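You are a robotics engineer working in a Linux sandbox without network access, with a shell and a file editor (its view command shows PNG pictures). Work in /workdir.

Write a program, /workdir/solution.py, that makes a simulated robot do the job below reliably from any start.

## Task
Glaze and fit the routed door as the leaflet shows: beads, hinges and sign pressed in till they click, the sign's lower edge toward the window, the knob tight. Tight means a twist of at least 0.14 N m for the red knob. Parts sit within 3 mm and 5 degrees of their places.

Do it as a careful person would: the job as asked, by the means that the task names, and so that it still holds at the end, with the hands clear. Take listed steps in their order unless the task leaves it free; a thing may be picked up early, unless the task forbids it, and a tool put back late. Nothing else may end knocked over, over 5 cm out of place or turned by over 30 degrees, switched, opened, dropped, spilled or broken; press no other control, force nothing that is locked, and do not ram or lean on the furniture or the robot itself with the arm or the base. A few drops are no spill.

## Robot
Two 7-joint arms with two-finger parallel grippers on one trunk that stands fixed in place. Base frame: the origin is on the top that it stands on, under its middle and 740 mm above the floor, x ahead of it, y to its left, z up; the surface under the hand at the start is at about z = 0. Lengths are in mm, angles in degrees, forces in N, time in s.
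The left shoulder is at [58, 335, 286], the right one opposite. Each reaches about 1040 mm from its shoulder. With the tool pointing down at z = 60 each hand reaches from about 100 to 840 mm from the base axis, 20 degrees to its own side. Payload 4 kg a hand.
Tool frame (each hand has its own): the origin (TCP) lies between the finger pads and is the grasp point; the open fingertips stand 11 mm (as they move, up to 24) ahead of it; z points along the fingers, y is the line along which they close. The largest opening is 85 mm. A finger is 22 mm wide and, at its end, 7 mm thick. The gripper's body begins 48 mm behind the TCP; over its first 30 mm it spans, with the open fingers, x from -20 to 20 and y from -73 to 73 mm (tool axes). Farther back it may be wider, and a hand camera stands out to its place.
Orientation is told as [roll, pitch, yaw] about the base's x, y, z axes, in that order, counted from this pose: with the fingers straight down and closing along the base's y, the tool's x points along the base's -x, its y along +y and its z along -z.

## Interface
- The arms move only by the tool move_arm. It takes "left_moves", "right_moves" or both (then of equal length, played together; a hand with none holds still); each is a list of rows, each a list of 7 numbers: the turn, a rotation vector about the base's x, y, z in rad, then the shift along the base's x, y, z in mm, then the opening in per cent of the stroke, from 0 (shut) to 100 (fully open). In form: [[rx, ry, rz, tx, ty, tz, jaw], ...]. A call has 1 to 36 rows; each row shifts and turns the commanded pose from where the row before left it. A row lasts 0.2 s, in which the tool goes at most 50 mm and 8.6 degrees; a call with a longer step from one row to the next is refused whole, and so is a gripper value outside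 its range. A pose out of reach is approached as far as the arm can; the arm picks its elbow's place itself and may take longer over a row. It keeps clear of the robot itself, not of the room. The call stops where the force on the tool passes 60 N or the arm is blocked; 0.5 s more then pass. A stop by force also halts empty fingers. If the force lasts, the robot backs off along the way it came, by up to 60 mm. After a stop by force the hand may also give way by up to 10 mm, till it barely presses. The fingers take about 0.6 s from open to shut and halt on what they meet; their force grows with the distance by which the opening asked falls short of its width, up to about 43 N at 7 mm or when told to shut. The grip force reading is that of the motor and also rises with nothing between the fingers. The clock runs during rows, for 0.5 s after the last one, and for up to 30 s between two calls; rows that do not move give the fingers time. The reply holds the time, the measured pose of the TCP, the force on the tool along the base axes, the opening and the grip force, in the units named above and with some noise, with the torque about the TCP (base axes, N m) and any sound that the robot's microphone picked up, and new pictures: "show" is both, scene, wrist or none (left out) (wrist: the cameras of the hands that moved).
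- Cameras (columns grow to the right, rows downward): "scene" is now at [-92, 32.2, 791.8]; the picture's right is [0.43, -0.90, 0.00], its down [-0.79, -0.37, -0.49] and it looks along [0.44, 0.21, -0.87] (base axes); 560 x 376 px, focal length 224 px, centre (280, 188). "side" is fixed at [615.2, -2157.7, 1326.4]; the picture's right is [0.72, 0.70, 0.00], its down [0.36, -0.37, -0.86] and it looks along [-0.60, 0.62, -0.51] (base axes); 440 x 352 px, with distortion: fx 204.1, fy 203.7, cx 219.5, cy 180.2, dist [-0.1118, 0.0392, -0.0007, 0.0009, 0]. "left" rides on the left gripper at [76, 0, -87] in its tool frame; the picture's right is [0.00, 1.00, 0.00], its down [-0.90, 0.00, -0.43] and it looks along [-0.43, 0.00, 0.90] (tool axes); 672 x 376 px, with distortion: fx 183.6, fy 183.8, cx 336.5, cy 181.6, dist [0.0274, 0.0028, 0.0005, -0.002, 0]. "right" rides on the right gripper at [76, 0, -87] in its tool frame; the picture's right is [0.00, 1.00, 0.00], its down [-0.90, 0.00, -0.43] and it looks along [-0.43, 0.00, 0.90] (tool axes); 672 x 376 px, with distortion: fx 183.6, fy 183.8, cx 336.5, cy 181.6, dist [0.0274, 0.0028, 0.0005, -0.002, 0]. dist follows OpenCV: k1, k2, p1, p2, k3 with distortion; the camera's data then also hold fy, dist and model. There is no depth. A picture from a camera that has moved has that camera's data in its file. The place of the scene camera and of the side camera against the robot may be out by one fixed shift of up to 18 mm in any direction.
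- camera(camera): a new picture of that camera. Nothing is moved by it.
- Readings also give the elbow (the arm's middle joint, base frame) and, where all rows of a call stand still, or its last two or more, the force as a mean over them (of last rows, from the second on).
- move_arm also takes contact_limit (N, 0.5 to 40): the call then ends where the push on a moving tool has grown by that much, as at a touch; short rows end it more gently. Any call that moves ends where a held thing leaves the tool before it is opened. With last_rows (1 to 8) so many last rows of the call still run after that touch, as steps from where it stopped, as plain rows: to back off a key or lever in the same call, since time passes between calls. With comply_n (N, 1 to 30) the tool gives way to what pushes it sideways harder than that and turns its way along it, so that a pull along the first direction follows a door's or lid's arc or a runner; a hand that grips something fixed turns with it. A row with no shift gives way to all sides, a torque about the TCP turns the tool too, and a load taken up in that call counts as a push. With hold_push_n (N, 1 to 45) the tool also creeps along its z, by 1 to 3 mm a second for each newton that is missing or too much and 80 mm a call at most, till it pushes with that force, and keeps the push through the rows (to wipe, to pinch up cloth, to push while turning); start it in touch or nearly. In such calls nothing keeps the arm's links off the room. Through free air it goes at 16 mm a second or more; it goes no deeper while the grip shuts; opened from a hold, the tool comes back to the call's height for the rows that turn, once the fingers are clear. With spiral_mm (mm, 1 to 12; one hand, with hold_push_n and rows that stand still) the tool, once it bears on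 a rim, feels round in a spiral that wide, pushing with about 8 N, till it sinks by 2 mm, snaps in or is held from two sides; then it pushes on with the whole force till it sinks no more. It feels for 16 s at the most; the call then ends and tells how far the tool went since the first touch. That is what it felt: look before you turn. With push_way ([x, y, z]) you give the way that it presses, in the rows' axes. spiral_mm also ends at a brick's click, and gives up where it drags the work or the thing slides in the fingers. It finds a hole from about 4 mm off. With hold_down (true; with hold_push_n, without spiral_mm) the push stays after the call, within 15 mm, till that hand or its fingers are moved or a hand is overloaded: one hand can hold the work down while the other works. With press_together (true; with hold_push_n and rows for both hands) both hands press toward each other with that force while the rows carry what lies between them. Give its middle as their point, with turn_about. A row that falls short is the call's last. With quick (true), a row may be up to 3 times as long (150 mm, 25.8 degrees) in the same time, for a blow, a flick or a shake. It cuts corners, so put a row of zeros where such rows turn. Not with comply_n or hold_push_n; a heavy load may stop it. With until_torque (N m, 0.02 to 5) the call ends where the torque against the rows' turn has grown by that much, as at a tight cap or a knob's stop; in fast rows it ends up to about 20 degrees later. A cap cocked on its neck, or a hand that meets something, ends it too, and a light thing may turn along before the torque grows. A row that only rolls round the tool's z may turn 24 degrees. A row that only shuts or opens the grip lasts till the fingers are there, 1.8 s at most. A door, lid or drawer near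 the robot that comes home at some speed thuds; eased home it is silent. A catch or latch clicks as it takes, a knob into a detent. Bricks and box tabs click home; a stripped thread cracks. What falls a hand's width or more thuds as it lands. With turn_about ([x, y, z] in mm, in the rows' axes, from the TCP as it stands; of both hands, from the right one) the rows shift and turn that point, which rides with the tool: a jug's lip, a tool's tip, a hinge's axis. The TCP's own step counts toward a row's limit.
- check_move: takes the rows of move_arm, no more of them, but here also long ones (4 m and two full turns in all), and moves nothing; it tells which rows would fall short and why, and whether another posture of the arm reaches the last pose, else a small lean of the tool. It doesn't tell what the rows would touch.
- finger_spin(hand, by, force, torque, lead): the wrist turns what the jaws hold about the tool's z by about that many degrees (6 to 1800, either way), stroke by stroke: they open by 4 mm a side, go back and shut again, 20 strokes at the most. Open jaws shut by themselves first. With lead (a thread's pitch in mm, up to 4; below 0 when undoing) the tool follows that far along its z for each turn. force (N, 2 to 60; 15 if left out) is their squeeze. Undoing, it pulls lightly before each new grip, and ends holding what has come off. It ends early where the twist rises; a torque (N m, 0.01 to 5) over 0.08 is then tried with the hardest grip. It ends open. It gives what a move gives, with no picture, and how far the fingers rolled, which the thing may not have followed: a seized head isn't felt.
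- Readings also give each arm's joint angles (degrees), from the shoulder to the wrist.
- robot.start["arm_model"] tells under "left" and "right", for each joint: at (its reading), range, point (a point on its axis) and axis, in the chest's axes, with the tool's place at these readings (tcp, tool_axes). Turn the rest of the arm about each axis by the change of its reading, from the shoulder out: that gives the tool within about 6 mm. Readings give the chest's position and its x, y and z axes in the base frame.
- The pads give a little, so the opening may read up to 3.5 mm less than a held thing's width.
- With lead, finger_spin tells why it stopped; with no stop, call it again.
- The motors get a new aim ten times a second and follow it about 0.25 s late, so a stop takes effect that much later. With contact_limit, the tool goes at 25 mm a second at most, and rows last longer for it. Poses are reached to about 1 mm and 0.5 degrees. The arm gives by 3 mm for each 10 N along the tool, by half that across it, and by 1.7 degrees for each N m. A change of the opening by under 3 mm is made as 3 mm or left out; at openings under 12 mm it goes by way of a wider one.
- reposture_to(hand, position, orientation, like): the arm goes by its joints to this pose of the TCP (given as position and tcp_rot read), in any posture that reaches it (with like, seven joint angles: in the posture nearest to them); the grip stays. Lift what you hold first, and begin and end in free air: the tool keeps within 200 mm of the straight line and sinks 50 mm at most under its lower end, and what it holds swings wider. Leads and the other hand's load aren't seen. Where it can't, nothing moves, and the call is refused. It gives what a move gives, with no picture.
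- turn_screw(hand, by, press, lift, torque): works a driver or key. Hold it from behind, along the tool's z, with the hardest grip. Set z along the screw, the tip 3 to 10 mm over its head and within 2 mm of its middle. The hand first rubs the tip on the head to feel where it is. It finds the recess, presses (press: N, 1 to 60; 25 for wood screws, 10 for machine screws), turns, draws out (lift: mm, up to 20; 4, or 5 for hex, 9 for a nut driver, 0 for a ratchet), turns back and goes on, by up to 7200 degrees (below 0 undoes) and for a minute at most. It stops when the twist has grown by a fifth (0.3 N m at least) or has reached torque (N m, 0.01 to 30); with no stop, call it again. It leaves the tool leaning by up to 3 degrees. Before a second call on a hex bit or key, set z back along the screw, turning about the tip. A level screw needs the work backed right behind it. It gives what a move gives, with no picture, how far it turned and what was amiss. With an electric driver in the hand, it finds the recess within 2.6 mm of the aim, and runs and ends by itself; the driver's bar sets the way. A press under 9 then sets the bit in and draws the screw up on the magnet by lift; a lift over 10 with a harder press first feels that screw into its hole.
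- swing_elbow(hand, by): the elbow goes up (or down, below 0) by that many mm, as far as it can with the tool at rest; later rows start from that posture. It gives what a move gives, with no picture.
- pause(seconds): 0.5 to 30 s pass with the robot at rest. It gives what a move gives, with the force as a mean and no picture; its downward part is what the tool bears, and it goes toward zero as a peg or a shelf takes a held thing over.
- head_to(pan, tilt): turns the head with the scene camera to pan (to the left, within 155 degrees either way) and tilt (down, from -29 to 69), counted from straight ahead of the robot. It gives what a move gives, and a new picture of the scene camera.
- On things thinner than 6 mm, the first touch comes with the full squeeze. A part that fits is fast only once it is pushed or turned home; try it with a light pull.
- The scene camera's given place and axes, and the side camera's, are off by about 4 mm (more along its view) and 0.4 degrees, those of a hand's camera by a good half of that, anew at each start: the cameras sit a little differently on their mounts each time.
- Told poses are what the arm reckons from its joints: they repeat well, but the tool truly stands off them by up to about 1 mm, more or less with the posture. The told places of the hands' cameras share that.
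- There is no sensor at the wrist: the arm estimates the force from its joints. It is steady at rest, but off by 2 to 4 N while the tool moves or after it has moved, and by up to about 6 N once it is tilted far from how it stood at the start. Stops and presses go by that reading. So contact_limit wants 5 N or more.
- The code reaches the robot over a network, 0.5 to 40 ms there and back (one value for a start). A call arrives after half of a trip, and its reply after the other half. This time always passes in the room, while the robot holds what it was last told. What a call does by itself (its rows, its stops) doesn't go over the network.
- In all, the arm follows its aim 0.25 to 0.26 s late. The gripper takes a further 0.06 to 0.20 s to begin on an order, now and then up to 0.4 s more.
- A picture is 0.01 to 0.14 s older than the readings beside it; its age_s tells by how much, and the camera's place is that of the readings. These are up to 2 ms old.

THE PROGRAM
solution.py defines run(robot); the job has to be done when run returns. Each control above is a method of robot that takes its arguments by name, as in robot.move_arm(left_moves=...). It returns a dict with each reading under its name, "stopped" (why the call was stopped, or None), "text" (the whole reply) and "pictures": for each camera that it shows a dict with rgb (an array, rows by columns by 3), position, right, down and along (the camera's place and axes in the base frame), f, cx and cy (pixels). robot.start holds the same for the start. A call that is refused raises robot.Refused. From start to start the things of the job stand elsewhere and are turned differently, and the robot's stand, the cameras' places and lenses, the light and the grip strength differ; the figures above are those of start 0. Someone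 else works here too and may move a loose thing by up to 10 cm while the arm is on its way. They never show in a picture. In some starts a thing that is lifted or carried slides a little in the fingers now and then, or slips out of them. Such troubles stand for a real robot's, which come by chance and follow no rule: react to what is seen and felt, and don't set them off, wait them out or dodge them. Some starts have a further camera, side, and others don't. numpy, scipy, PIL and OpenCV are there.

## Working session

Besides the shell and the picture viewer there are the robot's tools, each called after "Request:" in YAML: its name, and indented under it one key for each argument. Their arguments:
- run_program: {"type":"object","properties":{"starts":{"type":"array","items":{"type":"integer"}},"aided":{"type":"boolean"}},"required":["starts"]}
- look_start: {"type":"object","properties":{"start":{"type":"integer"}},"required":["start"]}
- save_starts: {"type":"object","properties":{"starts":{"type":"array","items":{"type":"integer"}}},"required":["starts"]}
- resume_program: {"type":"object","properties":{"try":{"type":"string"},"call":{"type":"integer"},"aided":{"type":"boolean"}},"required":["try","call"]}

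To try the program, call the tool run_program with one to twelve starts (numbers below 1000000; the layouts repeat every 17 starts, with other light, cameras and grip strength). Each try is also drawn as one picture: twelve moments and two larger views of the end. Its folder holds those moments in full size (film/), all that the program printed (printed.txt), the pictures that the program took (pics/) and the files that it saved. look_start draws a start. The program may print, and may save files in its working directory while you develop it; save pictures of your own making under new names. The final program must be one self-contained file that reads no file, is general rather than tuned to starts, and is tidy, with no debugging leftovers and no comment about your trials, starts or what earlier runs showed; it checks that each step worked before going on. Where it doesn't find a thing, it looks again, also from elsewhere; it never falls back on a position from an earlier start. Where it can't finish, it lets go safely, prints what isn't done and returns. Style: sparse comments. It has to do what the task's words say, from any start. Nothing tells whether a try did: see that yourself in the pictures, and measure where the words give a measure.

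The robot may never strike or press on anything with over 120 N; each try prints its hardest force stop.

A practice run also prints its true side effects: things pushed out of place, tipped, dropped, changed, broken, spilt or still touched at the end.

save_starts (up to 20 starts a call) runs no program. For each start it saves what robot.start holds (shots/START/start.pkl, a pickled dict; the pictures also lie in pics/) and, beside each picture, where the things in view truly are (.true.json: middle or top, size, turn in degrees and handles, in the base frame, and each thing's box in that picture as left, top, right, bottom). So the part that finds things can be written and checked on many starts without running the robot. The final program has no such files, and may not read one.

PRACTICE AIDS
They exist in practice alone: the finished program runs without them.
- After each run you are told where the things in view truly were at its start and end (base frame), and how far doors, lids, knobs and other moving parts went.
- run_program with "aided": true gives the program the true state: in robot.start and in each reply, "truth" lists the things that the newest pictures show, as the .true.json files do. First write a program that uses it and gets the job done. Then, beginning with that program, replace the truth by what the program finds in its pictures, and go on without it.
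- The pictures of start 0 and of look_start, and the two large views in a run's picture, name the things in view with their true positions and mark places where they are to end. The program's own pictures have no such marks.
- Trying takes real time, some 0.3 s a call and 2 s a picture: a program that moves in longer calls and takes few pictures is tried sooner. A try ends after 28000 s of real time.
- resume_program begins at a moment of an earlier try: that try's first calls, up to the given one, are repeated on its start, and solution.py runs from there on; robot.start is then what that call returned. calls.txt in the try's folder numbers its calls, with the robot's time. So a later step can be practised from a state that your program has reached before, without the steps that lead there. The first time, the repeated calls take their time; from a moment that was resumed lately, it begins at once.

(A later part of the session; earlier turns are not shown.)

```bash
cd /workdir && sed -n 760,1190p solution.py
```

```text
    return shift(*position) @ leaning(-np.asarray(approach, float)) @ turn('z', yaw) @ DOWN


def yaw_of(T):
    return heading((inv(leaning(-T[:3, 2])) @ T @ DOWN)[:2, 0])


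def raised(T, height):
    return shift(z=height) @ T


def backed(T, distance):
    return T @ shift(z=-distance)


def lean(T):
    return angle(T[:3, 2], (0, 0, -1))


def spread(arm, slack=60.0, length=280.0):
    """The way from shoulder to wrist, lengthened level till the arm isn't cramped."""
    radius = np.sqrt(max(length ** 2 - arm[2] ** 2, (FOREARM + slack) ** 2 - (UPPER_ARM - arm[2]) ** 2, 130 ** 2))
    return np.r_[arm[:2] * max(1, radius / max(np.hypot(*arm[:2]), 1)), arm[2]]


Load = collections.namedtuple('Load', 'kind grip pose sure', defaults=(True,))


class Hand:
    def __init__(self, robot, side):
        self.robot, self.side, self.other = robot, side, None
        start = robot.start
        point = np.array(start['arm_model'][side]['point'][:2], float)
        self.shoulder = np.r_[point[0, :2], point[1, 2]] + start['chest position']
        self.mount, self.gains = np.eye(4), None
        self.jaw, self.load, self.stopped = 100.0, None, ''
        self.clicked = self.parked = False
        self.snags = []
        self.read(start)
        self.aim = self.pose

    def read(self, reply):
        def reading(name):
            return np.array(reply[f'{self.side}_{name}'], float)
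        self.pose = shift(*reading('position'))
        self.pose[:3, :3] = Rotation.from_euler('xyz', reading('tcp_rot'), degrees=True).as_matrix() @ DOWN[:3, :3]
        self.opening, self.joints, self.elbow = float(reading('grip_width')), reading('joint angles'), reading('elbow')

    def note(self, reply, rows=None):
        self.read(reply)
        self.other.read(reply)
        self.stopped = reply.get('stopped') or ''
        self.clicked |= any(sound in str(reply.get('heard')) for sound in ('snap', 'click'))
        self.track(rows)
        for hand in (self, self.other):
            if hand.load and (hand.opening < hand.load.grip.width - 6 or hand is self and 'left the' in self.stopped):
                slip, hand.load = Slipped(hand), None
                raise slip
        return reply

    def track(self, rows):
        """Keep up with the commanded pose, round which the measured one scatters."""
        if rows is None:
            self.aim = self.pose
        elif (steps := np.array(rows)[:, :6]).any():
            for step in steps:
                self.aim = placed(spin(step[:3]) @ self.aim, self.aim[:3, 3] + step[3:])
            if self.stopped:
                way = unit(steps[-1, 3:])
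                self.aim = shift(*way * (way @ (self.pose - self.aim)[:3, 3])) @ self.aim
            off, twist = apart(self.aim, self.pose)
            self.aim = nudged(self.aim, (0.3 if off < 2 and twist < 1 else 1) * offset_of(inv(self.aim) @ self.pose))

    def call(self, rows, **options):
        reply = self.robot.move_arm(**{f'{self.side}_moves': rows}, **options)
        return self.note(reply, None if 'hold_push_n' in options else rows)

    def rows(self, poses, mm=45.0, degrees=8.0):
        rows = []
        for A, B in zip([self.aim] + poses, poses):
            step = np.r_[rotvec(B @ inv(A)), B[:3, 3] - A[:3, 3]]
            n = int(max(np.linalg.norm(step[3:]) / mm, np.degrees(np.linalg.norm(step[:3])) / degrees)) + 1
            rows += [[*map(float, step / n), self.jaw]] * n
        return rows

    def still(self, count):
        return [[0.0] * 6 + [self.jaw]] * count

    def swivel(self):
        """How far the elbow has swung aside from its highest place."""
        along, out = unit(self.arm(self.pose)), self.elbow - self.shoulder
        aside = unit(np.cross(along, (0, 0, 1)))
        return abs(heading((out @ np.cross(aside, along), out @ aside)))

    def go_on(self, goal):
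        if self.stopped:
            self.snags.append(goal)
            raise Trouble(f'the {self.side} hand was stopped: {self.stopped}')

    def follow(self, poses):
        for _ in range(2):
            rows = self.rows(poses) + self.still(1)
            for i in range(0, len(rows), 36):
                self.call(rows[i:i + 36])
                self.go_on(poses[-1])
            off, twist = apart(self.pose, poses[-1])
            if off < 4 and twist < 2:
                return
            if off > 15 or twist > 6:
                break
            poses = poses[-1:]
        self.snags.append(poses[-1])
        raise Trouble(f'the {self.side} hand fell short by {off:.0f} mm and {twist:.0f} degrees')

    def hop(self, T):
        """Go by the joints, into the arm's usual posture."""
        orientation = Rotation.from_matrix((T @ DOWN)[:3, :3]).as_euler('xyz', degrees=True)
        try:
            self.note(self.robot.reposture_to(hand=self.side, position=T[:3, 3].tolist(),
                                              orientation=orientation.tolist(), like=self.posture(T).tolist()))
        except self.robot.Refused:
            raise NoWay(f'the {self.side} arm found no way') from None
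        self.go_on(T)
        self.aim = T

    def needs_hops(self, poses):
        """By rows alone, a leaning wrist would flip over and an arm in an odd posture would stay in it."""
        odd = self.joints[1] < -10 or np.abs(self.joints - self.posture(self.pose)).max() > 120
        return odd or max(map(lean, poses + [self.pose])) > 20

    def journey(self, poses):
        """Go a long way through free air, and keep the elbow up."""
        if self.needs_hops(poses):
            self.follow(poses[:1])
            for T in poses[-2:0:-4][::-1]:
                self.hop(T)
            return self.follow(poses[-1:])
        for stretch in np.array_split(poses, len(poses) // 9 + 1):
            self.follow(list(stretch))
            if self.swivel() > 15:
                self.note(self.robot.swing_elbow(hand=self.side, by=300), self.still(1))

    def feel(self, *poses, step=3.0, force=6):
        """Go gently through the poses; tells whether something was touched."""
        rows = self.rows(list(poses), step, 1.0)
        for i in range(0, len(rows), 36):
            self.call(rows[i:i + 36], contact_limit=force)
            if self.stopped:
                return True
        return False

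    def press(self, *forces):
        """Push down, ever harder; tells whether something clicked."""
        for force in forces:
            if not self.clicked:
                self.call(self.rows([raised(self.aim, -force)], 1.5), contact_limit=force)
        return self.clicked

    def grope(self):
        """Feel round for the hole under the load."""
        self.call(self.still(3), hold_push_n=10, spiral_mm=3, push_way=[0, 0, -1])

    def screw(self, start, stride):
        """Go in to this pose and turn the knob there, stroke by stroke, till it twice withstands the twist."""
        if self.feel(start) and apart(self.pose, start)[0] > 3:
            raise Trouble('a finger met something beside the knob')
        stops = 0
        for _ in range(3600 // stride):
            self.note(self.robot.finger_spin(hand=self.side, by=stride, force=15, torque=0.22, lead=PITCH))
            stops = stops + 1 if 'torque asked' in self.stopped else 0
            if stops == 2:
                return
            if self.stopped and not stops:
                raise (NoWay if 'no room' in self.stopped else Trouble)(f'the knob was not turned: {self.stopped}')
            self.call(self.rows(self.sweep(self.pose, start)) + self.still(1))
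            self.go_on(start)
            if apart(self.pose, start)[1] > 5:
                raise NoWay(f'the {self.side} wrist has no room')
        raise Trouble('the knob did not come tight')

    def prepare(self, opening):
        """Set the opening for the moves to come."""
        self.jaw = float(np.clip(100 * opening / STROKE, 0, 100))

    def open_to(self, opening):
        self.prepare(opening)
        self.call(self.still(3))

    def release(self, margin=8):
        width, self.load = self.load.grip.width, None
        self.open_to(width + margin)

    def back_off(self, distance=45):
        self.follow([backed(self.aim, distance)])

    def solids(self, T):
        held = [(self.load.kind.body, T @ self.load.pose)] if self.load else []
        return [(gripper(self.load.grip.width if self.load else round(self.jaw * STROKE / 100)), T)] + held

    def above(self, T, level):
        """The pose, raised till nothing of the hand or its load is under the level."""
        return raised(T, max(0, level - min(apply(S, shape.corners)[:, 2].min() for shape, S in self.solids(T))))

    def picture(self):
        reply = self.call(self.still(1), show='wrist')
        return View(self, reply['pictures'][self.side], self.pose, self.opening)

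    def arm(self, T):
        """From the shoulder to the wrist."""
        return T[:3, 3] - WRIST * T[:3, 2] - self.shoulder

    def slack(self, T):
        """How far the wrist is from where the upper arm would have to lean backward."""
        return np.linalg.norm(self.arm(T) - (0, 0, UPPER_ARM)) - FOREARM

    def behind(self, T):
        return abs(heading(self.arm(T))) > 135

    def posture(self, T):
        """The joint angles that reach a pose with the elbow at its highest."""
        arm, side = self.arm(T), np.sign(self.shoulder[1])
        bend = np.arccos(np.clip((arm @ arm - UPPER_ARM ** 2 - FOREARM ** 2) / (2 * UPPER_ARM * FOREARM), -1, 1))
        pitch = angle(unit(arm), (0, 0, 1)) - heading((UPPER_ARM + FOREARM * np.cos(bend), FOREARM * np.sin(bend)))
        wrist = (turn('z', heading(arm)) @ turn('y', pitch + np.degrees(bend))).T @ T
        return np.array([-side * heading(arm), pitch, 0, np.degrees(bend), side * heading(wrist[:2, 2]),
                         angle(wrist[:3, 2], (0, 0, 1)), side * heading((wrist[2, 0], -wrist[2, 1]))])

    def links(self, T):
        """Points along the arm, from the shoulder to the tool."""
        arm = self.arm(T)
        elbow = UPPER_ARM * (turn('z', heading(arm)) @ turn('y', self.posture(T)[1]))[:3, 2]
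        joints = self.shoulder + np.array([(0, 0, 0), elbow, arm, T[:3, 3] - self.shoulder])
        return np.linspace(joints[:-1], joints[1:], 12).reshape(-1, 3)

    def winding(self, T):
        """The wrist's turn against the arm's plane; its stops lie near 0 and 360."""
        return (heading(self.arm(T)) - yaw_of(T)) % 360

    def strain(self, T):
        """Zero for an easy pose, inf for one out of reach."""
        arm = self.arm(T)
        length, slack, twist = np.linalg.norm(arm), self.slack(T), abs(self.winding(T) - 180)
        if not 252 < length < 724 or twist > 168 or slack < 15 or np.hypot(*arm[:2]) < 130 or self.behind(T):
            return np.inf
        roll, bend, turned = np.abs(self.posture(T)[4:])
        if roll > 160 or bend > 112 or turned > 168:
            return np.inf
        excess = np.array([(290 - length) / 25, (length - 670) / 35, (60 - slack) / 20, (max(twist, turned) - 125) / 25,
                           (18 - bend) / 8, (5 - bend * np.cos(np.radians(roll))) / 8])
        return (excess.clip(0) ** 2).sum() + sum(
            15 * np.exp(-(np.linalg.norm((snag - T)[:3, 3]) / 45) ** 2) * (snag[:3, 1] @ T[:3, 1]) ** 4
            for snag in self.snags)

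    def swing(self, A, B):
        """Poses from A to B along which every joint turns evenly."""
        first, last, side = self.posture(A), self.posture(B), np.sign(self.shoulder[1])
        return [shift(*self.shoulder) @ turn('z', -side * q[0]) @ turn('y', q[1]) @ shift(z=UPPER_ARM)
                @ turn('y', q[3]) @ shift(z=FOREARM) @ turn('z', side * q[4]) @ turn('y', q[5])
                @ turn('z', side * q[6] + 180) @ shift(z=WRIST)
                for q in np.linspace(first, last, int(np.abs((last - first) / (5, 5, 5, 6, 10, 8, 12)).max()) + 2)[1:]]

    def sweep(self, A, B, bow=(0, 0, 0)):
        """Poses from A to B, bowed aside, that keep clear of the shoulder and of the wrist's stops."""
        winding = self.wound()
        n = int(max(np.linalg.norm(B[:3, 3] - A[:3, 3]) / 42, abs(self.winding(B) - winding) / 7,
                    apart(A, B)[1] / 7)) + 1
        slack = min(60, self.slack(A), self.slack(B))
        length = min(280, np.linalg.norm(self.arm(A)), np.linalg.norm(self.arm(B)))
        poses = []
        for t in np.arange(1, n) / n:
            approach = unit(A[:3, 2] * (1 - t) + B[:3, 2] * t)
            arm = spread(self.arm(A) * (1 - t) + self.arm(B) * t + np.sin(np.pi * t) * np.asarray(bow), slack, length)
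            yaw = heading(arm) - winding * (1 - t) - self.winding(B) * t
            poses.append(tool_pose(self.shoulder + arm + WRIST * approach, yaw, approach))
        return poses + [B]

    def wound(self):
        """The present winding, which may lie a little past 0 or 360."""
        roll, bend, turned = self.joints[4:]
        by_joint = 180 + np.sign(self.shoulder[1]) * (turned + roll * np.cos(np.radians(bend)))
        return by_joint + (self.winding(self.pose) - by_joint + 180) % 360 - 180

    def unwind(self):
        if excess := self.wound() - np.clip(self.wound(), 10, 350):
            self.follow([self.aim @ turn('z', -excess - 10 * np.sign(excess))])

    def can_follow(self, poses):
        poses = poses[:-1][::len(poses) // 34 + 1] + poses[-1:]
        try:
            reply = self.robot.check_move(**{f'{self.side}_moves': self.rows(poses, 4000, 360)})
        except self.robot.Refused:
            return False
        return 'every row is in reach' in reply['text'] or 'at its end' in reply['text'] and self.needs_hops(poses)


# ---------------------------------------------------------------- the room

def find_door(views):
    pattern = [(-100, 100, -150, 150, 1.4), (-46, 46, -83, 83, -0.8), (-128, -108, -110, 110, -0.15),
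               (108, 128, -110, 110, -0.15), (-60, 60, 158, 178, -0.15), (-60, 60, -178, -158, -0.15)]
    chart = Chart(np.eye(4), (-200, 950), (-950, 950), 5)
    for _, T in chart.matches(views, 'pale', [FACE], pattern, range(0, 180, 4), 0.4, 150):
        options = [fitted(door_edges, shift(z=-FACE) @ T @ turn('z', flip), views,
                          firmness((10, 10, 0.05), (0.01, 0.01, 5)), (6, 4, 3, 2)) for flip in (0, 180)]
        door, misfit = max(options, key=lambda option: hole_contrast(views, option[0]))
        if misfit < 1.2 and hole_contrast(views, door) > 0.08:
            return door
    return None


def hole_contrast(views, door):
    """How much darker the face is where the hinges' holes should be."""
    spots = np.array(HOLES)[:, None] + np.vstack([lathe((2, 0), sides=4), lathe((11, 0), sides=4)])
    contrasts = [0.0]
    for view in views:
        uv = view.pixels(apply(door, spots))
        light = sample(view.rgb, uv).mean(-1)[view.sees(uv).all(1)]
        contrasts += list(1 - light[:, :4].min(1) / np.maximum(np.median(light[:, 4:], axis=1), 1))
    return np.median(contrasts)


def page_edges(view, T, reach):
    return outline_edges(view, PAGE, 'white', T, reach)


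class Relief:
    """How high things may stand on the bench, judged by their outlines in the views."""

    LEVELS = (3, 9, 16, 24, 34, 46, 60, 76, 95)

    def __init__(self, chart, fresh, views, known):
        self.chart, self.tops = chart, np.zeros(chart.grid.shape[:2], np.float32)
        standing = np.ones(self.tops.shape, bool)
        for shape, T in known:
            footprint = ConvexHull(apply(inv(chart.frame) @ T, shape.corners)[:, :2]).equations
            standing &= (chart.grid[..., :2] @ footprint[:, :2].T + footprint[:, 2]).max(-1) > 4
        for low, high in zip(self.LEVELS, self.LEVELS[1:]):
            standing &= chart.evidence(fresh if low < 30 else views, 'thing', low)[0] > 0.97
            self.tops[standing] = high
        self.tops = cv2.dilate(self.tops, np.ones((3, 3), np.uint8))
        cells = cv2.distanceTransform((self.tops < 60).astype(np.uint8), cv2.DIST_L2, 3)
        self.halo = 30 - chart.cell * cells.clip(0, 30 / chart.cell)

    def risk(self, points):
        """The cost of reaching into those things, or near the tall ones."""
        cells = (apply(inv(self.chart.frame), points) - self.chart.grid[0, 0])[:, 1::-1] / self.chart.cell
        depth = np.clip((sample(self.tops, cells, cv2.INTER_NEAREST) - points[:, 2]).max(), 0, 15)
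        return 2 * depth + (sample(self.halo, cells) * (points[:, 2] < 105)).max() ** 2 / 80


class Room:
    """The door with its fitted parts, and what else the hands have to keep clear of."""

    def __init__(self, door, views, shoulders):
        self.door, self.parts = door, []
        self.chart = Chart(door, (-450, 560), (-1150, 900), 5)
        feet = [lathe((46, 0), (46, 340)) + (x, y, 0) for x, y, _ in shoulders]
        self.robot = Shape(MAST + feet, step=100)
        self.leaflets = self.find_leaflets(views)
        self.walls = self.find_walls(views)
        self.relief = None

    def find_leaflets(self, views):
        pattern = [(3, 30, -210, 210, 1), (-30, -3, -210, 210, -1), (3, 25, 225, 265, -0.2), (3, 25, -265, -225, -0.2)]
        leaflets = []
        for view in views:      # in bright light the door looks white too
            view.masks['white'][grown(view.drawn(DOOR, self.door), 4)] = 0
        spots = self.chart.matches(views, 'white', [0], pattern, range(-39, 40, 3), 0.4, 350)
        for _, T in sorted(spots, key=lambda spot: spot[1][:3, 3] @ self.door[:3, 0]):
            face = apply(T, [(x, y, 2 * x) for x in range(10, 100, 10) for y in range(-190, 200, 20)])
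            if sum(view.shows('white', uv := view.pixels(face))[view.sees(uv)].sum() for view in views) > 50:
                T = fitted(page_edges, T, views, firmness((15, 15, 0.05), (0.01, 0.01, 4)), (14, 8, 4))[0]
                leaflets.append(T)
                for view in views:
                    view.hide(LEAFLET, T, 6)
        return leaflets

    def find_walls(self, views):
        """Outward normals and distances of the walls that stand square to the door."""
        wall, seen = self.chart.evidence(views, 'wall', 0)
        places = self.chart.grid[..., :2]
        seen &= places[..., 0] > -100
        walls = []
        for axis, sign in ((0, 1), (1, 1), (1, -1)):
            way = sign * np.take(places[..., axis], 0, 1 - axis)[::sign]
            count = seen.sum(1 - axis)[::sign]
            share = (wall * seen).sum(1 - axis)[::sign] / np.maximum(count, 1)
            solid = np.convolve((share > 0.6) & (count > 8), np.ones(14))[13:] == 14
            for distance in way[solid & (way > 200)][:1]:
                normal = sign * self.door[:3, axis]
                walls.append((normal, distance - 8 + normal @ self.door[:3, 3]))
                seen &= sign * places[..., axis] < distance
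        return walls

    def holds(self, T):
        """Whether a thing lies on this job's stretch of the bench."""
        return all(low < at < high for (low, high), at in zip(WORK_AREA, (inv(self.door) @ T)[:2, 3]))

    def known(self):
        return [(DOOR, self.door)] + [(LEAFLET, T) for T in self.leaflets]

    def risk(self, solids, relief=None):
        """The cost of being near the furniture or in things on the bench; inf for a touch."""
        cloud = np.vstack([apply(T, shape.cloud) for shape, T in solids])
        sills = np.where(cloud[:, 2] > 280, 65, 0)
        gap = min([self.robot.distance(cloud).min()]
                  + [LEAFLET.distance(apply(inv(T), cloud)).min() + 6 for T in self.leaflets]
                  + [(distance - cloud @ normal - sills).min() for normal, distance in self.walls])
        relief = relief or self.relief
        return np.inf if gap < 8 else max(0, 30 - gap) ** 2 / 60 + (relief.risk(cloud) if relief else 0)

    def squeeze(self, opening, T):
        """The cost of the gripper's being near the bench, the door or the fitted parts; inf for a touch."""
        hand = gripper(opening)
        gap = min([apply(T, hand.corners)[:, 2].min(), hand.gap(DOOR, inv(T) @ self.door)]
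                  + [hand.gap(kind.body, inv(T) @ self.door @ place) + 0.5 for kind, place in self.parts
                     if np.linalg.norm(apply(self.door, place[:3, 3]) - T[:3, 3]) < 170])
        return np.inf if gap < 0.5 else 3 * max(0, 1.9 - gap)


# ---------------------------------------------------------------- the job

APPROACHES = [(0, 0, -1)] + [(turn('z', way) @ turn('y', tilt))[:3, 2] * -1
                             for tilt in (14, 28) for way in range(0, 360, 45)]
CLOSE_SPOTS = ((-5, -90), (-5, 90), (80, 0))
NUDGES = ((0, 0), (0.9, 0.5), (-0.9, -0.5), (1.8, -0.5), (-1.8, 0.5))
STRIDES = (120, 80, 45, 30)


def clearance(load, twin, grip):
    """The gap between the hand that holds a load and the one that comes to take it."""
```

```bash
cd /workdir && sed -n 1190,1530p solution.py
```

```text
    """The gap between the hand that holds a load and the one that comes to take it."""
    taker = load.pose @ twin @ grip.tool
    return min(shape(load.grip.width + 12).gap(shape(grip.width + 16), taker) for shape in (gripper, fingers))


@functools.lru_cache(None)
def berths(room, hand):
    """Poses at which a hand can wait, each led by its cost."""
    side, options = np.sign(hand.shoulder[1]), []
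    for way, twist, (out, z) in itertools.product(range(-75, 80, 15), range(60, 301, 30),
                                                  ((1, 190), (1, 300), (480, 330))):
        place = hand.shoulder + spread(out * turn('z', side * way)[:3, 0] + (0, 0, z + WRIST - hand.shoulder[2]))
        T = tool_pose((*place[:2], z), side * way - twist)
        if (risk := room.risk([(gripper(STROKE), T)])) < np.inf:
            options.append((abs(way - 60) / 8 - z / 100 + out / 60 + risk, T))
    return options


def crowding(T, other, *busy):
    """The cost of waiting at a pose while the other arm reaches out to a point, or goes from one to the next."""
    arm = np.linspace([other.shoulder, busy[0]], busy[-1], 12).reshape(-1, 1, 3)
    ends = apply(T, [(0, 0, 0), np.multiply(CAMERA, 0.7)])
    return max(0, 320 - np.linalg.norm((arm - ends)[..., :2], axis=-1).min()) / 6


class Job:
    def __init__(self, robot):
        self.robot = robot
        self.hands = left, right = Hand(robot, 'left'), Hand(robot, 'right')
        left.other, right.other = right, left
        self.room, self.views, self.seating_costs = None, [], {}
        self.poor_berths = []   # where a hand was waiting when the other found no way
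        self.kind = None        # of the part in work
        self.lead = None        # where it was last known to be
        self.doubted = 0        # where it last seemed to have gone from; if it is found there again, the light deceived
        self.misses = 0         # how often it has lain in its place without catching

    # ------------------------------------------------------------ getting about

    def routes(self, hand, goal, others):
        """Paths over everything to the goal, clear of these solids, the best first; a load goes as low as can be."""
        leans = max(lean(hand.pose), lean(goal)) > 20

        def route(level, bow):
            A, B = hand.above(hand.pose, level), hand.above(goal, level)
            way = hand.swing(A, B) if bow is None else hand.sweep(A, B, -bow * self.room.door[:3, 0])
            return [A] + [hand.above(T, level) for T in way] + [goal]

        def risk(level, bow):
            path = route(level, bow)
            worst = max(0, 45 - min(map(hand.slack, path))) / 3
            if leans and np.abs(np.diff([hand.posture(T) for T in path], axis=0)).max() > 90:
                worst += 30
            for T in path[1:-1]:
                solids = hand.solids(T)
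                worst = max(worst, self.room.risk(solids))
                if worst == np.inf or hand.behind(T) or any(a.gap(b, inv(A) @ B) < 12 for a, A in solids
                                                            for b, B in others if apart(A, B)[0] < 350):
                    return np.inf
            return worst

        levels = (58, 80, 105, 150, 220, 290)[1 if not hand.load else 0 if hand.load.sure else 3:]
        options = [(level / 12 + abs(bow) / 25 + 2 * leans, level, bow)
                   for level in levels for bow in (0, 70, 140, -90)]
        options += [(level / 12 + 3 * (not leans), level, None) for level in levels]
        return (route(level, bow) for _, level, bow in ranked(options, risk))

    def travel(self, hand, goal):
        hand.unwind()
        for path in itertools.islice(self.routes(hand, goal, hand.other.solids(hand.other.pose)), 4):
            if hand.can_follow(path):
                hand.parked = False
                return hand.journey(path)
        raise NoWay(f'the {hand.side} hand found no way')

    def nuisance(self, hand, T, busy):
        """The cost of a hand's waiting at a pose while the other one goes to these poses and rises from them."""
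        links = np.vstack([hand.other.links(raised(S, z)) for S in busy for z in (0, 100)])
        gap = np.linalg.norm(hand.links(T)[:, None] - links, axis=-1).min()
        return (crowding(T, hand.other, *(S[:3, 3] for S in busy)) + max(0, 150 - gap) / 2
                + 20 * sum(np.linalg.norm((T - S)[:3, 3]) < 60 for S in self.poor_berths))

    def park(self, hand, busy, suits=None):
        """Take the hand aside, away from the poses at which the other is to work."""
        options = [(cost + abs(hand.winding(T) - hand.wound()) / 60, T) for cost, T in berths(self.room, hand)]
        best = ranked(options, lambda T: self.nuisance(hand, T, busy) + self.room.risk(hand.solids(T)))
        places = (T for _, T in itertools.islice(best, 30))
        for T in itertools.islice(filter(suits, places) if suits else places, 6):
            if hand.parked and not suits and self.nuisance(hand, hand.pose, busy) < self.nuisance(hand, T, busy) + 5:
                return
            with contextlib.suppress(NoWay):
                self.travel(hand, T)
                hand.parked = True
                return
        raise NoWay(f'the {hand.side} hand found no place to wait')

    def hindrance(self, hand, busy):
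        """The cost of a hand's working at a point from which the other can't get well away."""
        return min((crowding(T, hand, busy) for _, T in berths(self.room, hand.other)), default=0)

    def send(self, hand, goal):
        """Take the hand to the goal, and the other out of its way first."""
        def passable(others):
            return any(self.routes(hand, goal, others))

        other, busy = hand.other, (hand.pose, goal)
        hand.unwind()
        if not passable([]):
            raise NoWay(f'the {hand.side} hand found no way')
        if not other.parked or self.nuisance(other, other.pose, busy) > 12:
            try:
                self.park(other, busy)
            except NoWay:
                self.park(hand, [other.pose])
                self.park(other, busy[1:])
        if not passable(other.solids(other.pose)):
            self.park(other, busy, lambda T: passable(other.solids(T)))
        self.travel(hand, goal)

    # ------------------------------------------------------------ looking

    def look(self, hand):
        view = hand.picture()
        view.hide(gripper(round(hand.other.opening)), hand.other.pose, 3)
        if self.room:
            self.mark(view)
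        return view

    def mark(self, view):
        for T in self.room.leaflets:
            view.hide(LEAFLET, T, 4)
        for kind, place in self.room.parts:
            if kind is HINGE or self.kind is not HINGE:     # brass is told well from the parts that it may lie on
                view.hide(kind.shape, self.room.door @ place, 2)
        view.masks['brass'] = brass_mask(view.masks, grown(view.drawn(DOOR, self.room.door), 2))

    def outlooks(self, point, spots, distance, hands, shun):
        """Hands and poses whose camera stands at these spots over the point, the best first."""
        options, hindrance = [], {hand: self.hindrance(hand, point) for hand in hands}
        for hand, approach, yaw, scale in itertools.product(hands, APPROACHES, range(0, 360, 20), (1, 0.65)):
            base = tool_pose(point, yaw, approach)
            poses = [base @ shift(*(np.array([scale * x, scale * y, -distance]) - CAMERA)) for x, y in spots]
            cost = (lean(base) / 5 + 14 * (1 - scale) + abs(hand.winding(poses[0]) - hand.wound()) / 120
                    + np.linalg.norm((point - hand.shoulder)[:2]) / 120 + hand.parked + sum(map(hand.strain, poses))
                    + np.ptp([hand.winding(T) for T in poses]) / 60 + hindrance[hand]
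                    + sum(max(0, 90 - apart(base, T)[1]) / 4 for T in shun))
            options.append((cost, hand, poses))
        return ranked(options, lambda hand, poses: sum(self.room.risk(hand.solids(T)) for T in poses))

    def inspect(self, point, spots=CLOSE_SPOTS, distance=205, hands=None, shun=()):
        for _, hand, poses in itertools.islice(self.outlooks(point, spots, distance, hands or self.hands, shun), 10):
            try:
                views = []
                for T in poses:
                    self.send(hand, T)
                    views.append(self.look(hand))
                self.views += views
                return views
            except NoWay:
                pass
        raise NoWay('found no place to look from')

    def begin(self):
        """Find the door and the furniture, and fit each hand's camera to the door."""
        door = None
        for yaw in (0, 70, -70, 180):
            for hand in self.hands:
                high = placed(hand.pose, (*hand.pose[:2, 3], 340))
                arm = spread(hand.arm(tool_pose((min(high[0, 3], 300), *high[1:3, 3]), yaw)))
                goal = tool_pose(hand.shoulder + arm - (0, 0, WRIST), yaw)
                with contextlib.suppress(NoWay):
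                    if hand.can_follow(path := [high] + hand.sweep(high, goal)):
                        hand.journey(path)
                self.views.append(self.look(hand))
            if (door := find_door(self.views)) is not None:
                break
        else:
            raise Trouble('the door was not found')
        self.room = Room(door, self.views, [hand.shoulder for hand in self.hands])
        for view in self.views:
            self.mark(view)
        for hand in self.hands[::-1]:
            self.calibrate(hand)
        self.room.relief = Relief(self.room.chart, self.views, self.views, self.room.known())

    def calibrate(self, hand):
        views = []
        for spots in (((20, -100), (20, 100)), ((-10, 40),), ((40, -40),), ((20, -100), (20, 100))):
            views += self.inspect(apply(self.room.door, (0, 0, FACE)), spots, 185, [hand], [v.tool for v in views[1:]])
            if len(views) >= 4:
                door, misfit = fitted(door_edges, self.room.door, views, firmness((5, 5, 0.05), (0.01, 0.01, 3)),
                                      (8, 4, 2, 1.5, 1.5), calibrate=hand)
                if misfit < 0.5:
                    self.room.door = door
                    return
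        raise Trouble(f'the {hand.side} camera could not be fitted to the door')

    def forget(self, kind, T):
        """Blank a place in the pictures so far: what they show there is no longer true."""
        for view in self.views:
            view.hide(kind.shape, T, 5)

    def survey(self, point):
        self.views = self.views[-9:]
        with contextlib.suppress(NoWay):
            self.inspect(point, ((30, 0),), 380)

    def locate(self, kind):
        """Find a loose part; gives its pose and the close views of it."""
        lead, self.lead, tried = self.lead, None, []
        if lead is not None:
            for _ in range(2):
                if found := self.examine(kind, np.r_[lead[:2, 3], 12], tried, [lead]):
                    return found
            self.survey(lead[:3, 3])
        chart = Chart(self.room.door, *WORK_AREA, 3.5)
        sweeps = [(x, y) for y in (0, -330, 380) for x in (-180, 120)]
        for sweep in range(2 * len(sweeps)):
            spots = chart.matches(self.views, kind.colour, (9, 22, 34), kind.pattern, kind.yaws, 0.3, 30)
            spots.sort(key=lambda spot: apart(spot[1], self.room.door)[0] / 4000 - spot[0])
            for spot in [T for score, T in spots[:2] if score > 0.6 - 0.03 * sweep]:
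                if found := self.examine(kind, spot[:3, 3], tried):
                    return found
                for view in self.views:
                    view.masks[kind.colour][grown(view.drawn(kind.shape, spot), 3)] = 0
            self.survey(apply(self.room.door, (*sweeps[sweep % len(sweeps)], 0)))
        raise Trouble(f'no {kind.name} was found')

    def examine(self, kind, point, tried, expected=()):
        """Look closely at a place, from a side not yet tried; gives the part there and the views of it, or None."""
        try:
            views = self.inspect(point, shun=[T for place, T in tried if np.linalg.norm(place - point) < 60])
            tried.append((point, views[-1].tool))
            part = recognised(kind, views, point, expected)
            if part is not None and np.linalg.norm((part[:3, 3] - point)[:2]) > 45 and self.room.holds(part):
                views = self.inspect(point := apply(part, kind.middle))
                part = recognised(kind, views, point, [part])
        except NoWay:
            return None
        return (part, views) if part is not None and self.room.holds(part) else None

    def recheck(self, hand):
        """Look at the load, which may have slid in the fingers; gives the view without it."""
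        view = self.look(hand)
        kind, grip, pose, _ = hand.load
        held = view.tool @ pose
        seen = refitted(kind, held, [view], firmness((0.02, 0.02, 4), 0.02, inv(pose)), (8, 5, 3, 2, 1.5))
        before, after = likeness(kind, held, [view]), likeness(kind, seen, [view])
        if kind not in BEADS and after > before + 0.03 and apart(held, seen)[0] < 9:
            held = seen
        hand.load = Load(kind, grip, inv(view.tool) @ held)
        if likeness(kind, held, [view]) < (0.72 if kind in BEADS else 0.5):
            hand.load = hand.load._replace(sure=False)
            raise Trouble(f'the {kind.name} has shifted in the fingers')
        if kind is SIGN and legibility(held @ turn('z', 180), [view]) > max(0, legibility(held, [view])) + 0.15:
            hand.load = Load(kind, grip, hand.load.pose @ turn('z', 180))
            raise Trouble('the sign was the wrong way round')
        view.hide(kind.shape, held, 3)
        return view

    def refit_door(self, view):
        for kind, place in self.room.parts:
            view.hide(kind.shape, self.room.door @ place, 2)
        door, misfit = fitted(door_edges, self.room.door, [view], firmness((2, 2, 0.3), (0.03, 0.03, 1)), (3, 2, 1.5))
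        if misfit < 0.5:
            self.room.door = shift(*door[:2, 3]) @ turn('z', heading(door[:2, 0]))

    # ------------------------------------------------------------ planning

    def cost(self, hand, T, opening, relief=None):
        """What speaks against the hand's closing or opening at this pose, and coming to it from above."""
        cost = hand.strain(T) + (hand.strain(backed(T, 45)) + hand.strain(raised(T, 60))) / 2
        if cost < np.inf:
            cost += self.room.squeeze(opening, T)
        if cost < np.inf:
            cost += self.room.risk([(gripper(opening), S) for S in (T, raised(backed(T, 45), 35))], relief)
        return cost

    def seatings(self, hand, load, target):
        """Ways for the hand to bring its load straight to the target."""
        options = []
        for twin in load.kind.twins * load.grip.fits:
            T = self.room.door @ target @ inv(load.pose @ twin)
            if lean(T) < 32:
                options.append((0, T, functools.partial(self.seat, hand, twin, target)))
        return ((cost, act) for cost, _, act in ranked(options, lambda T, _: self.cost(hand, T, load.grip.width + 8)))

    def meetings(self, giver, held, taker, taken):
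        """Poses of a part in the air at which both hands can hold it, given their tools' poses in its frame."""
        down, across = unit(held[:3, 2] + taken[:3, 2]), unit(held[:3, 2] - taken[:3, 2])
        frame = np.eye(4)
        frame[:3, :3] = [across, np.cross(-down, across), -down]
        facing = heading(taker.shoulder - giver.shoulder)
        options = []
        for x, y, yaw in itertools.product((300, 230, 370), (0, -70, 70, 140), (0, -25, 25, -50, 50)):
            X = shift(x, y, 95) @ turn('z', facing + yaw) @ frame
            options.append((giver.strain(X @ held) + taker.strain(X @ taken) + taker.strain(backed(X @ taken, 60))
                            + abs(yaw) / 25 + abs(y) / 70 + abs(x - 300) / 70, X))
        tools = held, taken, backed(taken, 60)
        return ranked(options, lambda X: self.room.risk([(gripper(30), X @ T) for T in tools]))

    def handovers(self, giver, load, target):
        """Ways to pass the load to the other hand, in a grip that serves better."""
        taker, kind, held = giver.other, load.kind, inv(load.pose)
        options = []
        for twin, grip in itertools.product(kind.twins * (kind in (*BEADS, SIGN)), kind.grips):
            taken = twin @ grip.tool
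            if (abs(held[0, 3] - taken[0, 3]) > 30 and 25 < angle(held[:3, 2], taken[:3, 2]) < 115
                    and (grip.fits or lean(held) - lean(grip.tool) > 45)):
                options.append((12 + grip.cost + 40 * (not grip.fits), twin, grip))

        def extra(twin, grip):
            if (gap := clearance(load, twin, grip)) < 6:
                return np.inf
            if (key := (taker, id(grip))) not in self.seating_costs:
                self.seating_costs[key] = least(self.seatings(taker, Load(kind, grip, inv(grip.tool)), target))
            return max(0, 14 - gap) / 2 + min(self.seating_costs[key], 30)

        passes = list(itertools.islice(ranked(options, extra), 4))
        meetings = [(cost + more, X, twin, grip) for cost, twin, grip in passes
                    for more, X in itertools.islice(self.meetings(giver, held, taker, twin @ grip.tool), 2)]
        for cost, *how in sorted(meetings, key=lambda meeting: meeting[0]):
            yield cost, functools.partial(self.hand_over, giver, *how)

    def set_downs(self, hand, load):
        """Ways to lay the load on the door's bare end, as upright as can be."""
        kind, options = load.kind, []
        y, room = (-72, 60) if kind is PANE else (-123, 28)
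        askew = [placed(turn(axis, tilt) @ DOWN @ load.pose, (0, 0, 0)) for axis in 'xy' for tilt in range(-45, 46, 15)]
        drops = kind.drops + [(70 + min(kind.tilt(T, rest) for rest in kind.rests), T) for T in askew]
        for (cost, rest), twin, x, yaw in itertools.product(drops, kind.twins, (0, -30), FULL_TURN):
            spot = kind.resting(shift(x, y) @ turn('z', yaw) @ rest @ shift(*-kind.middle), FACE)
            corners = apply(spot, kind.body.corners)
            T = self.room.door @ spot @ inv(load.pose @ twin)
            if np.abs(corners[:, 1] - y).max() < room and corners[:, 0].min() > -100 and lean(T) < 50:
                rolls_off = yaw % 180 and min(kind.tilt(rest, other) for other in kind.rests) > 5
                options.append((40 + cost + 8 * rolls_off + (lean(T) / 15) ** 2, T))
        for cost, T in ranked(options, lambda T: self.cost(hand, raised(T, 1), load.grip.width + 10)):
            yield cost, functools.partial(self.set_down, hand, T)

    def ways_on(self, hand, load, target):
```

```bash
cd /workdir && sed -n 1530,1900p solution.py
```

```text
    def ways_on(self, hand, load, target):
        if load.sure:
            yield from self.seatings(hand, load, target)
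            yield from self.handovers(hand, load, target)
        yield from self.set_downs(hand, load)

    def picks(self, kind, part, relief, target):
        """Hands, grips and openings to take the part with, judged also by what has to follow."""
        options, onward = [], {}

        def entry(hand, part, grip):
            """The cost of going in with the fingers well open or, in a narrow place, only just; and that opening."""
            return min((cost + self.cost(hand, part @ grip.tool, opening, relief), opening)
                       for cost, opening in ((0, grip.width + 14), (5, grip.width + 7)))

        def sequel(hand, _part, grip, _opening):
            if (key := (hand, id(grip))) not in onward:
                onward[key] = least(self.ways_on(hand, Load(kind, grip, inv(grip.tool)), target))
            return onward[key] - 12 * (not grip.fits)

        for hand in self.hands:
            grips, base = [], hand.parked + self.hindrance(hand, part[:3, 3])
            for twin, grip in itertools.product(kind.twins, kind.grips):
                if lean(T := part @ twin @ grip.tool) < 50:
                    grips.append((base + grip.cost + 12 * (not grip.fits) + (lean(T) / 18) ** 2
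                                  + abs(hand.winding(T) - hand.wound()) / 200, hand, part @ twin, grip))
            best = itertools.islice(ranked(grips, lambda *how: entry(*how)[0]), 20)
            options += [(cost, *how, entry(*how)[1]) for cost, *how in best]
        return ranked(options, sequel)

    # ------------------------------------------------------------ handling

    def fetch(self, kind, part, views, target):
        relief = Relief(Chart(shift(*part[:2, 3]), (-180, 180), (-180, 180), 2.5), views, self.views,
                        self.room.known() + [(kind.body, part)])
        tried = []
        for _, hand, part, grip, opening in self.picks(kind, part, relief, target):
            tried.append(hand)
            if tried.count(hand) > 4:
                continue
            hand.prepare(opening)
            with contextlib.suppress(NoWay):
                self.send(hand, backed(part @ grip.tool, 45))
                self.forget(kind, part)
                self.lead = part
                self.grasp(hand, kind, part, grip, [self.look(hand)], firmness((2, 2, 0.2), (0.2, 0.2, 2), inv(part)))
                return hand
        self.drag(kind, part, relief, target)
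        raise Trouble(f'the {kind.name} could not be reached')

    def drag(self, kind, part, relief, target):
        """Slide a part that can't be gripped where it lies to a better place, under the fingertips."""
        def prospect(move):
            way = [shift(*move * t) @ part for t in (0.5, 1)]
            if min(kind.body.gap(DOOR, inv(T) @ self.room.door) for T in way) < 2:
                return np.inf
            return (self.room.risk([(kind.body, T) for T in way], relief)
                    + least(self.picks(kind, way[-1], relief, target)))

        moves = [(far / 10, far * turn('z', way)[:3, 0]) for way in range(0, 360, 45) for far in (35, 70)]
        top = shift(*kind.summit(part))
        tips = [(abs(pitch) / 7 + hand.parked, hand,
                 top @ turn('z', yaw) @ turn('y', pitch) @ shift(-PAD * np.sign(pitch), 0, tip_reach(0)) @ DOWN)
                for hand in self.hands for yaw in range(0, 360, 15) for pitch in (0, -12, 12, -24, 24)]
        for _, move in itertools.islice(ranked(moves, prospect), 3):
            options = ranked(tips, lambda hand, T: sum(self.cost(hand, S, 0, relief) for S in (T, shift(*move) @ T)))
            for _, hand, T in itertools.islice(options, 4):
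                with contextlib.suppress(NoWay):
                    hand.open_to(0)
                    self.send(hand, backed(T, 45))
                    self.forget(kind, part)
                    self.lead = shift(*move) @ part
                    if hand.feel(raised(T, 8), raised(T, -6)) and abs((hand.pose - T)[2, 3]) < 3:
                        hand.feel(raised(hand.aim, -1.5), force=15)
                        hand.feel(shift(*move) @ hand.aim, force=15)
                    return hand.back_off()

    def grasp(self, hand, kind, part, grip, views, tie):
        """From just before the part: look, go in gently and shut the fingers."""
        seen = refitted(kind, part, views, tie)
        if likeness(kind, part, views) < 0.5 or likeness(kind, seen, views) < 0.68:
            seen, doubted, self.doubted = part, self.doubted, apply(part, kind.middle)
            if np.linalg.norm(doubted - self.doubted) > 3 or likeness(kind, part, views) < 0.35:
                raise Trouble(f'the {kind.name} has moved')
        goal = seen @ grip.tool
        hand.follow([backed(goal, 32)])
        hand.feel(goal)
        off = (inv(hand.pose) @ goal)[:3, 3]
        if np.linalg.norm(off) > 2.5:
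            hand.snags.append(goal)
            hand.back_off()
            raise Trouble(f'a finger met something beside the {kind.name}')
        opening = hand.opening
        hand.open_to(0)
        if not -4.5 < hand.opening - grip.width < 2.5:
            hand.open_to(max(hand.opening + 6, opening))
            hand.back_off()
            raise Trouble(f'the grip on the {kind.name} failed')
        hand.load = Load(kind, grip, shift(off[0], 0, off[2]) @ inv(grip.tool))

    def hand_over(self, giver, X, twin, grip):
        def agreement(T):
            return sum(likeness(kind, T, [view]) for view in views)

        taker, kind = giver.other, giver.load.kind
        self.send(giver, X @ inv(giver.load.pose))
        taker.prepare(grip.width + 16)
        self.travel(taker, backed(X @ twin @ grip.tool, 60) @ shift(x=-45))
        views = [self.look(taker), self.look(giver)]
        tie = firmness((3, 0.5, 4), (0.2, 5, 0.3), inv(giver.load.pose))
        pads = shift(z=tip_reach(giver.load.grip.width) - 4)
        swings = [giver.pose @ pads @ turn('y', swing) @ inv(pads) @ giver.load.pose for swing in range(-72, 73, 8)]
        swings = sorted(swings, key=agreement)[-3:]
        part = max((refitted(kind, T, views, tie, (8, 5, 3, 2)) for T in swings), key=agreement)
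        giver.load = giver.load._replace(pose=inv(giver.pose) @ part, sure=likeness(kind, part, views) > 0.7)
        if not giver.load.sure or clearance(giver.load, twin, grip) < 3 or taker.strain(part @ twin @ grip.tool) > 20:
            raise Trouble(f'the {kind.name} has swung in the fingers')
        taker.follow([backed(part @ twin @ grip.tool, 45)])
        try:
            self.grasp(taker, kind, part @ twin, grip, [views[0], self.look(taker)],
                       firmness((2, 0.5, 2), (0.2, 2, 0.3), inv(part @ twin) @ giver.pose))
        except Trouble:
            giver.load = giver.load and giver.load._replace(sure=False)
            taker.back_off(30)
            raise
        giver.release(12)
        giver.back_off(60)

    def set_down(self, hand, T):
        self.send(hand, raised(T, 20 if hand.load.sure else 90))
        hand.feel(raised(T, -8))
        self.lead = hand.pose @ hand.load.pose
        hand.release(10)
        hand.back_off()

    def seat(self, hand, twin, target):
        """Put the load into its place and make it fast."""
        kind = hand.load.kind
        lift = kind.rim + 9 - kind.foot(target)

        def holding(offset):
            return self.room.door @ target @ offset @ inv(hand.load.pose @ twin)

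        self.send(hand, holding(shift(z=lift)))
        self.lead, hand.clicked = self.room.door @ target, False
        try:
            if not (self.lead_in if kind in BEADS else self.drop_in)(hand, holding, lift):
                hand.load = hand.load._replace(sure=False)
                raise Trouble(f'the {kind.name} did not go in')
            hand.release()
        except Slipped:
            if not hand.clicked:
                raise
        hand.back_off()
        return hand.clicked or self.secure(kind, target)

    def drop_in(self, hand, holding, lift):
        """Let the load straight down, and feel round for its place where it catches on the rim."""
        kind = hand.load.kind

        def height():
            return (hand.pose - holding(LEVEL))[2, 3]

        def driven(slack, *forces):
            return hand.clicked or height() < kind.proud + slack and (not kind.snaps or hand.press(*forces))

        for n, (x, y) in enumerate(NUDGES):
            self.refit_door(self.recheck(hand))
            slack = 3.5 + n * kind.snaps
            hand.feel(holding(shift(x, y, lift)), holding(shift(x, y, -9)))
            if driven(slack, 28):
                return True
            hand.grope()
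            if driven(slack, 28, 40) or height() < 1:
                return True
            hand.follow([holding(shift(x, y, lift))])
        return False

    def lead_in(self, hand, holding, lift):
        """Set one end of a bead in and against its wall, lay it level, slide it to the side and press."""
        self.refit_door(self.recheck(hand))
        kind, home = hand.load.kind, holding(LEVEL)
        half, dip = kind.shape.corners[:, 0].max(), 5.5 if kind is LONG_BEAD else 8.5
        along, inward = ((holding(shift(*way)) - home)[:3, 3] for way in np.eye(3)[:2])
        low = lift - 9 - dip

        def slanted(end, z):
            heel = shift(end * half, 0, dip - 8.5)
            slant = turn('y', end * np.degrees((dip + 10) / 2 / half))
            return holding(shift(-5 * end, 2.5, z) @ heel @ slant @ inv(heel))

        end = min((1, -1), key=lambda end: 3 * slanted(end, 0)[2, 3] + min(hand.strain(slanted(end, lift)), 99))
        hand.follow([slanted(end, lift)])
        hand.feel(slanted(end, low))
        if not hand.feel(shift(*17 * end * along) @ hand.aim, step=1.5, force=8):
            return False
        x = (hand.pose - slanted(end, 0))[:3, 3] @ along - 5 * end
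        hand.follow([holding(shift(x + 0.4 * end, 2.5, low))])
        hand.feel(raised(hand.aim, -lift), step=1.5)
        for force in (28, 38):
            if not hand.clicked:
                hand.follow([raised(hand.aim, 1.2)])
                hand.feel(shift(*-7 * inward) @ hand.aim, step=1.0, force=force / 2.5)
                hand.press(force)
        return True

    def secure(self, kind, target):
        """Drive home a part that lies in its place, and feel whether it is down."""
        place = self.room.door @ target
        if kind is KNOB:
            self.tighten(place)
        options = [(grip.cost + 3 * hand.parked + abs(hand.winding(T) - hand.wound()) / 100, hand, T)
                   for hand, twin, grip in itertools.product(self.hands, kind.twins, kind.touches)
                   if lean(T := place @ twin @ grip.tool) < 30]
        for _, hand, T in itertools.islice(ranked(options, lambda hand, T: self.cost(hand, T, 0)), 6):
            with contextlib.suppress(NoWay):
                self.send(hand, raised(T, 45))
                hand.open_to(0)
                hand.clicked = False
                hand.follow([raised(T, 20)])
                hand.feel(raised(T, -8))
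                if kind.snaps and hand.stopped and hand.pose[2, 3] - T[2, 3] < kind.proud + 1:
                    hand.press(30, 40)
                height = hand.pose[2, 3] - T[2, 3]
                hand.back_off()
                return hand.clicked if kind.snaps else abs(height) < 2
        raise Trouble(f'the fitted {kind.name} could not be reached')

    def strokes(self, place):
        """Hands, strides and wrist poses for turning the knob; near a shoulder a slight lean makes room."""
        grip, head, options = KNOB.grips[0], apply(place, (0, 0, HEAD + 1)), []
        away = min(((head - hand.shoulder) * (1, 1, 0) for hand in self.hands), key=np.linalg.norm)
        for hand, slant, yaw, stride in itertools.product(self.hands, (0, 0.04), range(0, 360, 10),
                                                          STRIDES[min(self.misses, 3):]):
            axis = shift(*head) @ leaning(slant * unit(away) + (0, 0, 1))
            stroke = [axis @ turn('z', yaw - roll) @ shift(z=-HEAD) @ grip.tool
                      for roll in (0, -20, stride / 3, stride * 2 / 3, stride + 20)]
            if hand.winding(stroke[1]) < hand.winding(stroke[-1]):
                options.append((1200 / stride + 75 * slant + 3 * hand.parked
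                                + abs(hand.winding(stroke[0]) - hand.wound()) / 100, hand, stride, stroke))
        return ranked(options, lambda hand, _, stroke: sum(self.cost(hand, T, grip.width + 12) for T in stroke))

    def tighten(self, place):
        for _, hand, stride, (start, *_) in itertools.islice(self.strokes(place), 8):
            hand.prepare(KNOB.grips[0].width + 12)
            with contextlib.suppress(NoWay):
                self.send(hand, backed(start, 30))
                try:
                    return hand.screw(start, stride)
                finally:
                    hand.back_off()
        raise Trouble('the knob could not be reached on its stud')

    def take_a_way(self, ways):
        for _, act in itertools.islice(ways, 10):
            with contextlib.suppress(NoWay):
                return act()
        raise NoWay('found no way on with the part in hand')

    def advance(self, kind, target):
        """Take the next step with a part; True when it is fitted."""
        for hand in self.hands:
            if hand.load:
                return self.take_a_way(self.ways_on(hand, hand.load, target))
        part, views = self.locate(kind)
        if in_place := kind.lies_at(part, place := self.room.door @ target):
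            self.lead, self.misses = part, self.misses + 1
            if (done := self.secure(kind, target)) or kind is KNOB:
                return done
            if kind in BEADS:       # it catches only the right way up, and its grain may mislead
                upright = part[2, 2] > 0 and self.misses % 2
                part = place @ shift(y=(inv(place) @ part)[1, 3]) @ ROLLS[0 if upright else 3]
        hand = self.fetch(kind, part, views, target)
        if in_place and kind.snaps and hand.feel(raised(hand.aim, 8), step=1.0):
            hand.release()
            hand.back_off()
            return True
        self.lead = None
        return False

    def fit(self, kind, target):
        self.kind, self.lead, self.seating_costs, self.poor_berths = kind, None, {}, []
        self.misses = troubles = 0
        for _ in range(30):
            try:
                if self.advance(kind, target):
                    return self.room.parts.append((kind, target))
            except (Trouble, self.robot.Refused) as trouble:
                if isinstance(trouble, Slipped):
                    self.lead = trouble.place
                if isinstance(trouble, NoWay):
                    self.poor_berths += [hand.pose for hand in self.hands if hand.parked]
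                if (troubles := troubles + 1) > 11:
                    raise
        raise Trouble(f'the {kind.name} would not stay in its place')

    def finish(self):
        """Lay down whatever is still held, and take the hands away."""
        for hand in self.hands:
            with contextlib.suppress(Trouble):
                if hand.load:
                    self.take_a_way(self.set_downs(hand, hand.load))
            with contextlib.suppress(Trouble):
                if hand.load:
                    hand.feel(placed(hand.pose, (*hand.pose[:2, 3], 0)))
                    hand.release()
                    hand.back_off()
        for hand in self.hands * bool(self.room):
            with contextlib.suppress(Trouble):
                self.park(hand, [self.room.door @ DOWN])


def run(robot):
    job = Job(robot)
    todo = [(kind, target) for kind, targets in STEPS for target in targets]
    try:
        job.begin()
        while todo:
            job.fit(*todo[0])
            del todo[0]
    except (Trouble, robot.Refused) as trouble:
        print(f'Stopped: {trouble}. Not done: {", ".join(kind.name for kind, _ in todo)}.')
    with contextlib.suppress(robot.Refused):
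        job.finish()
```

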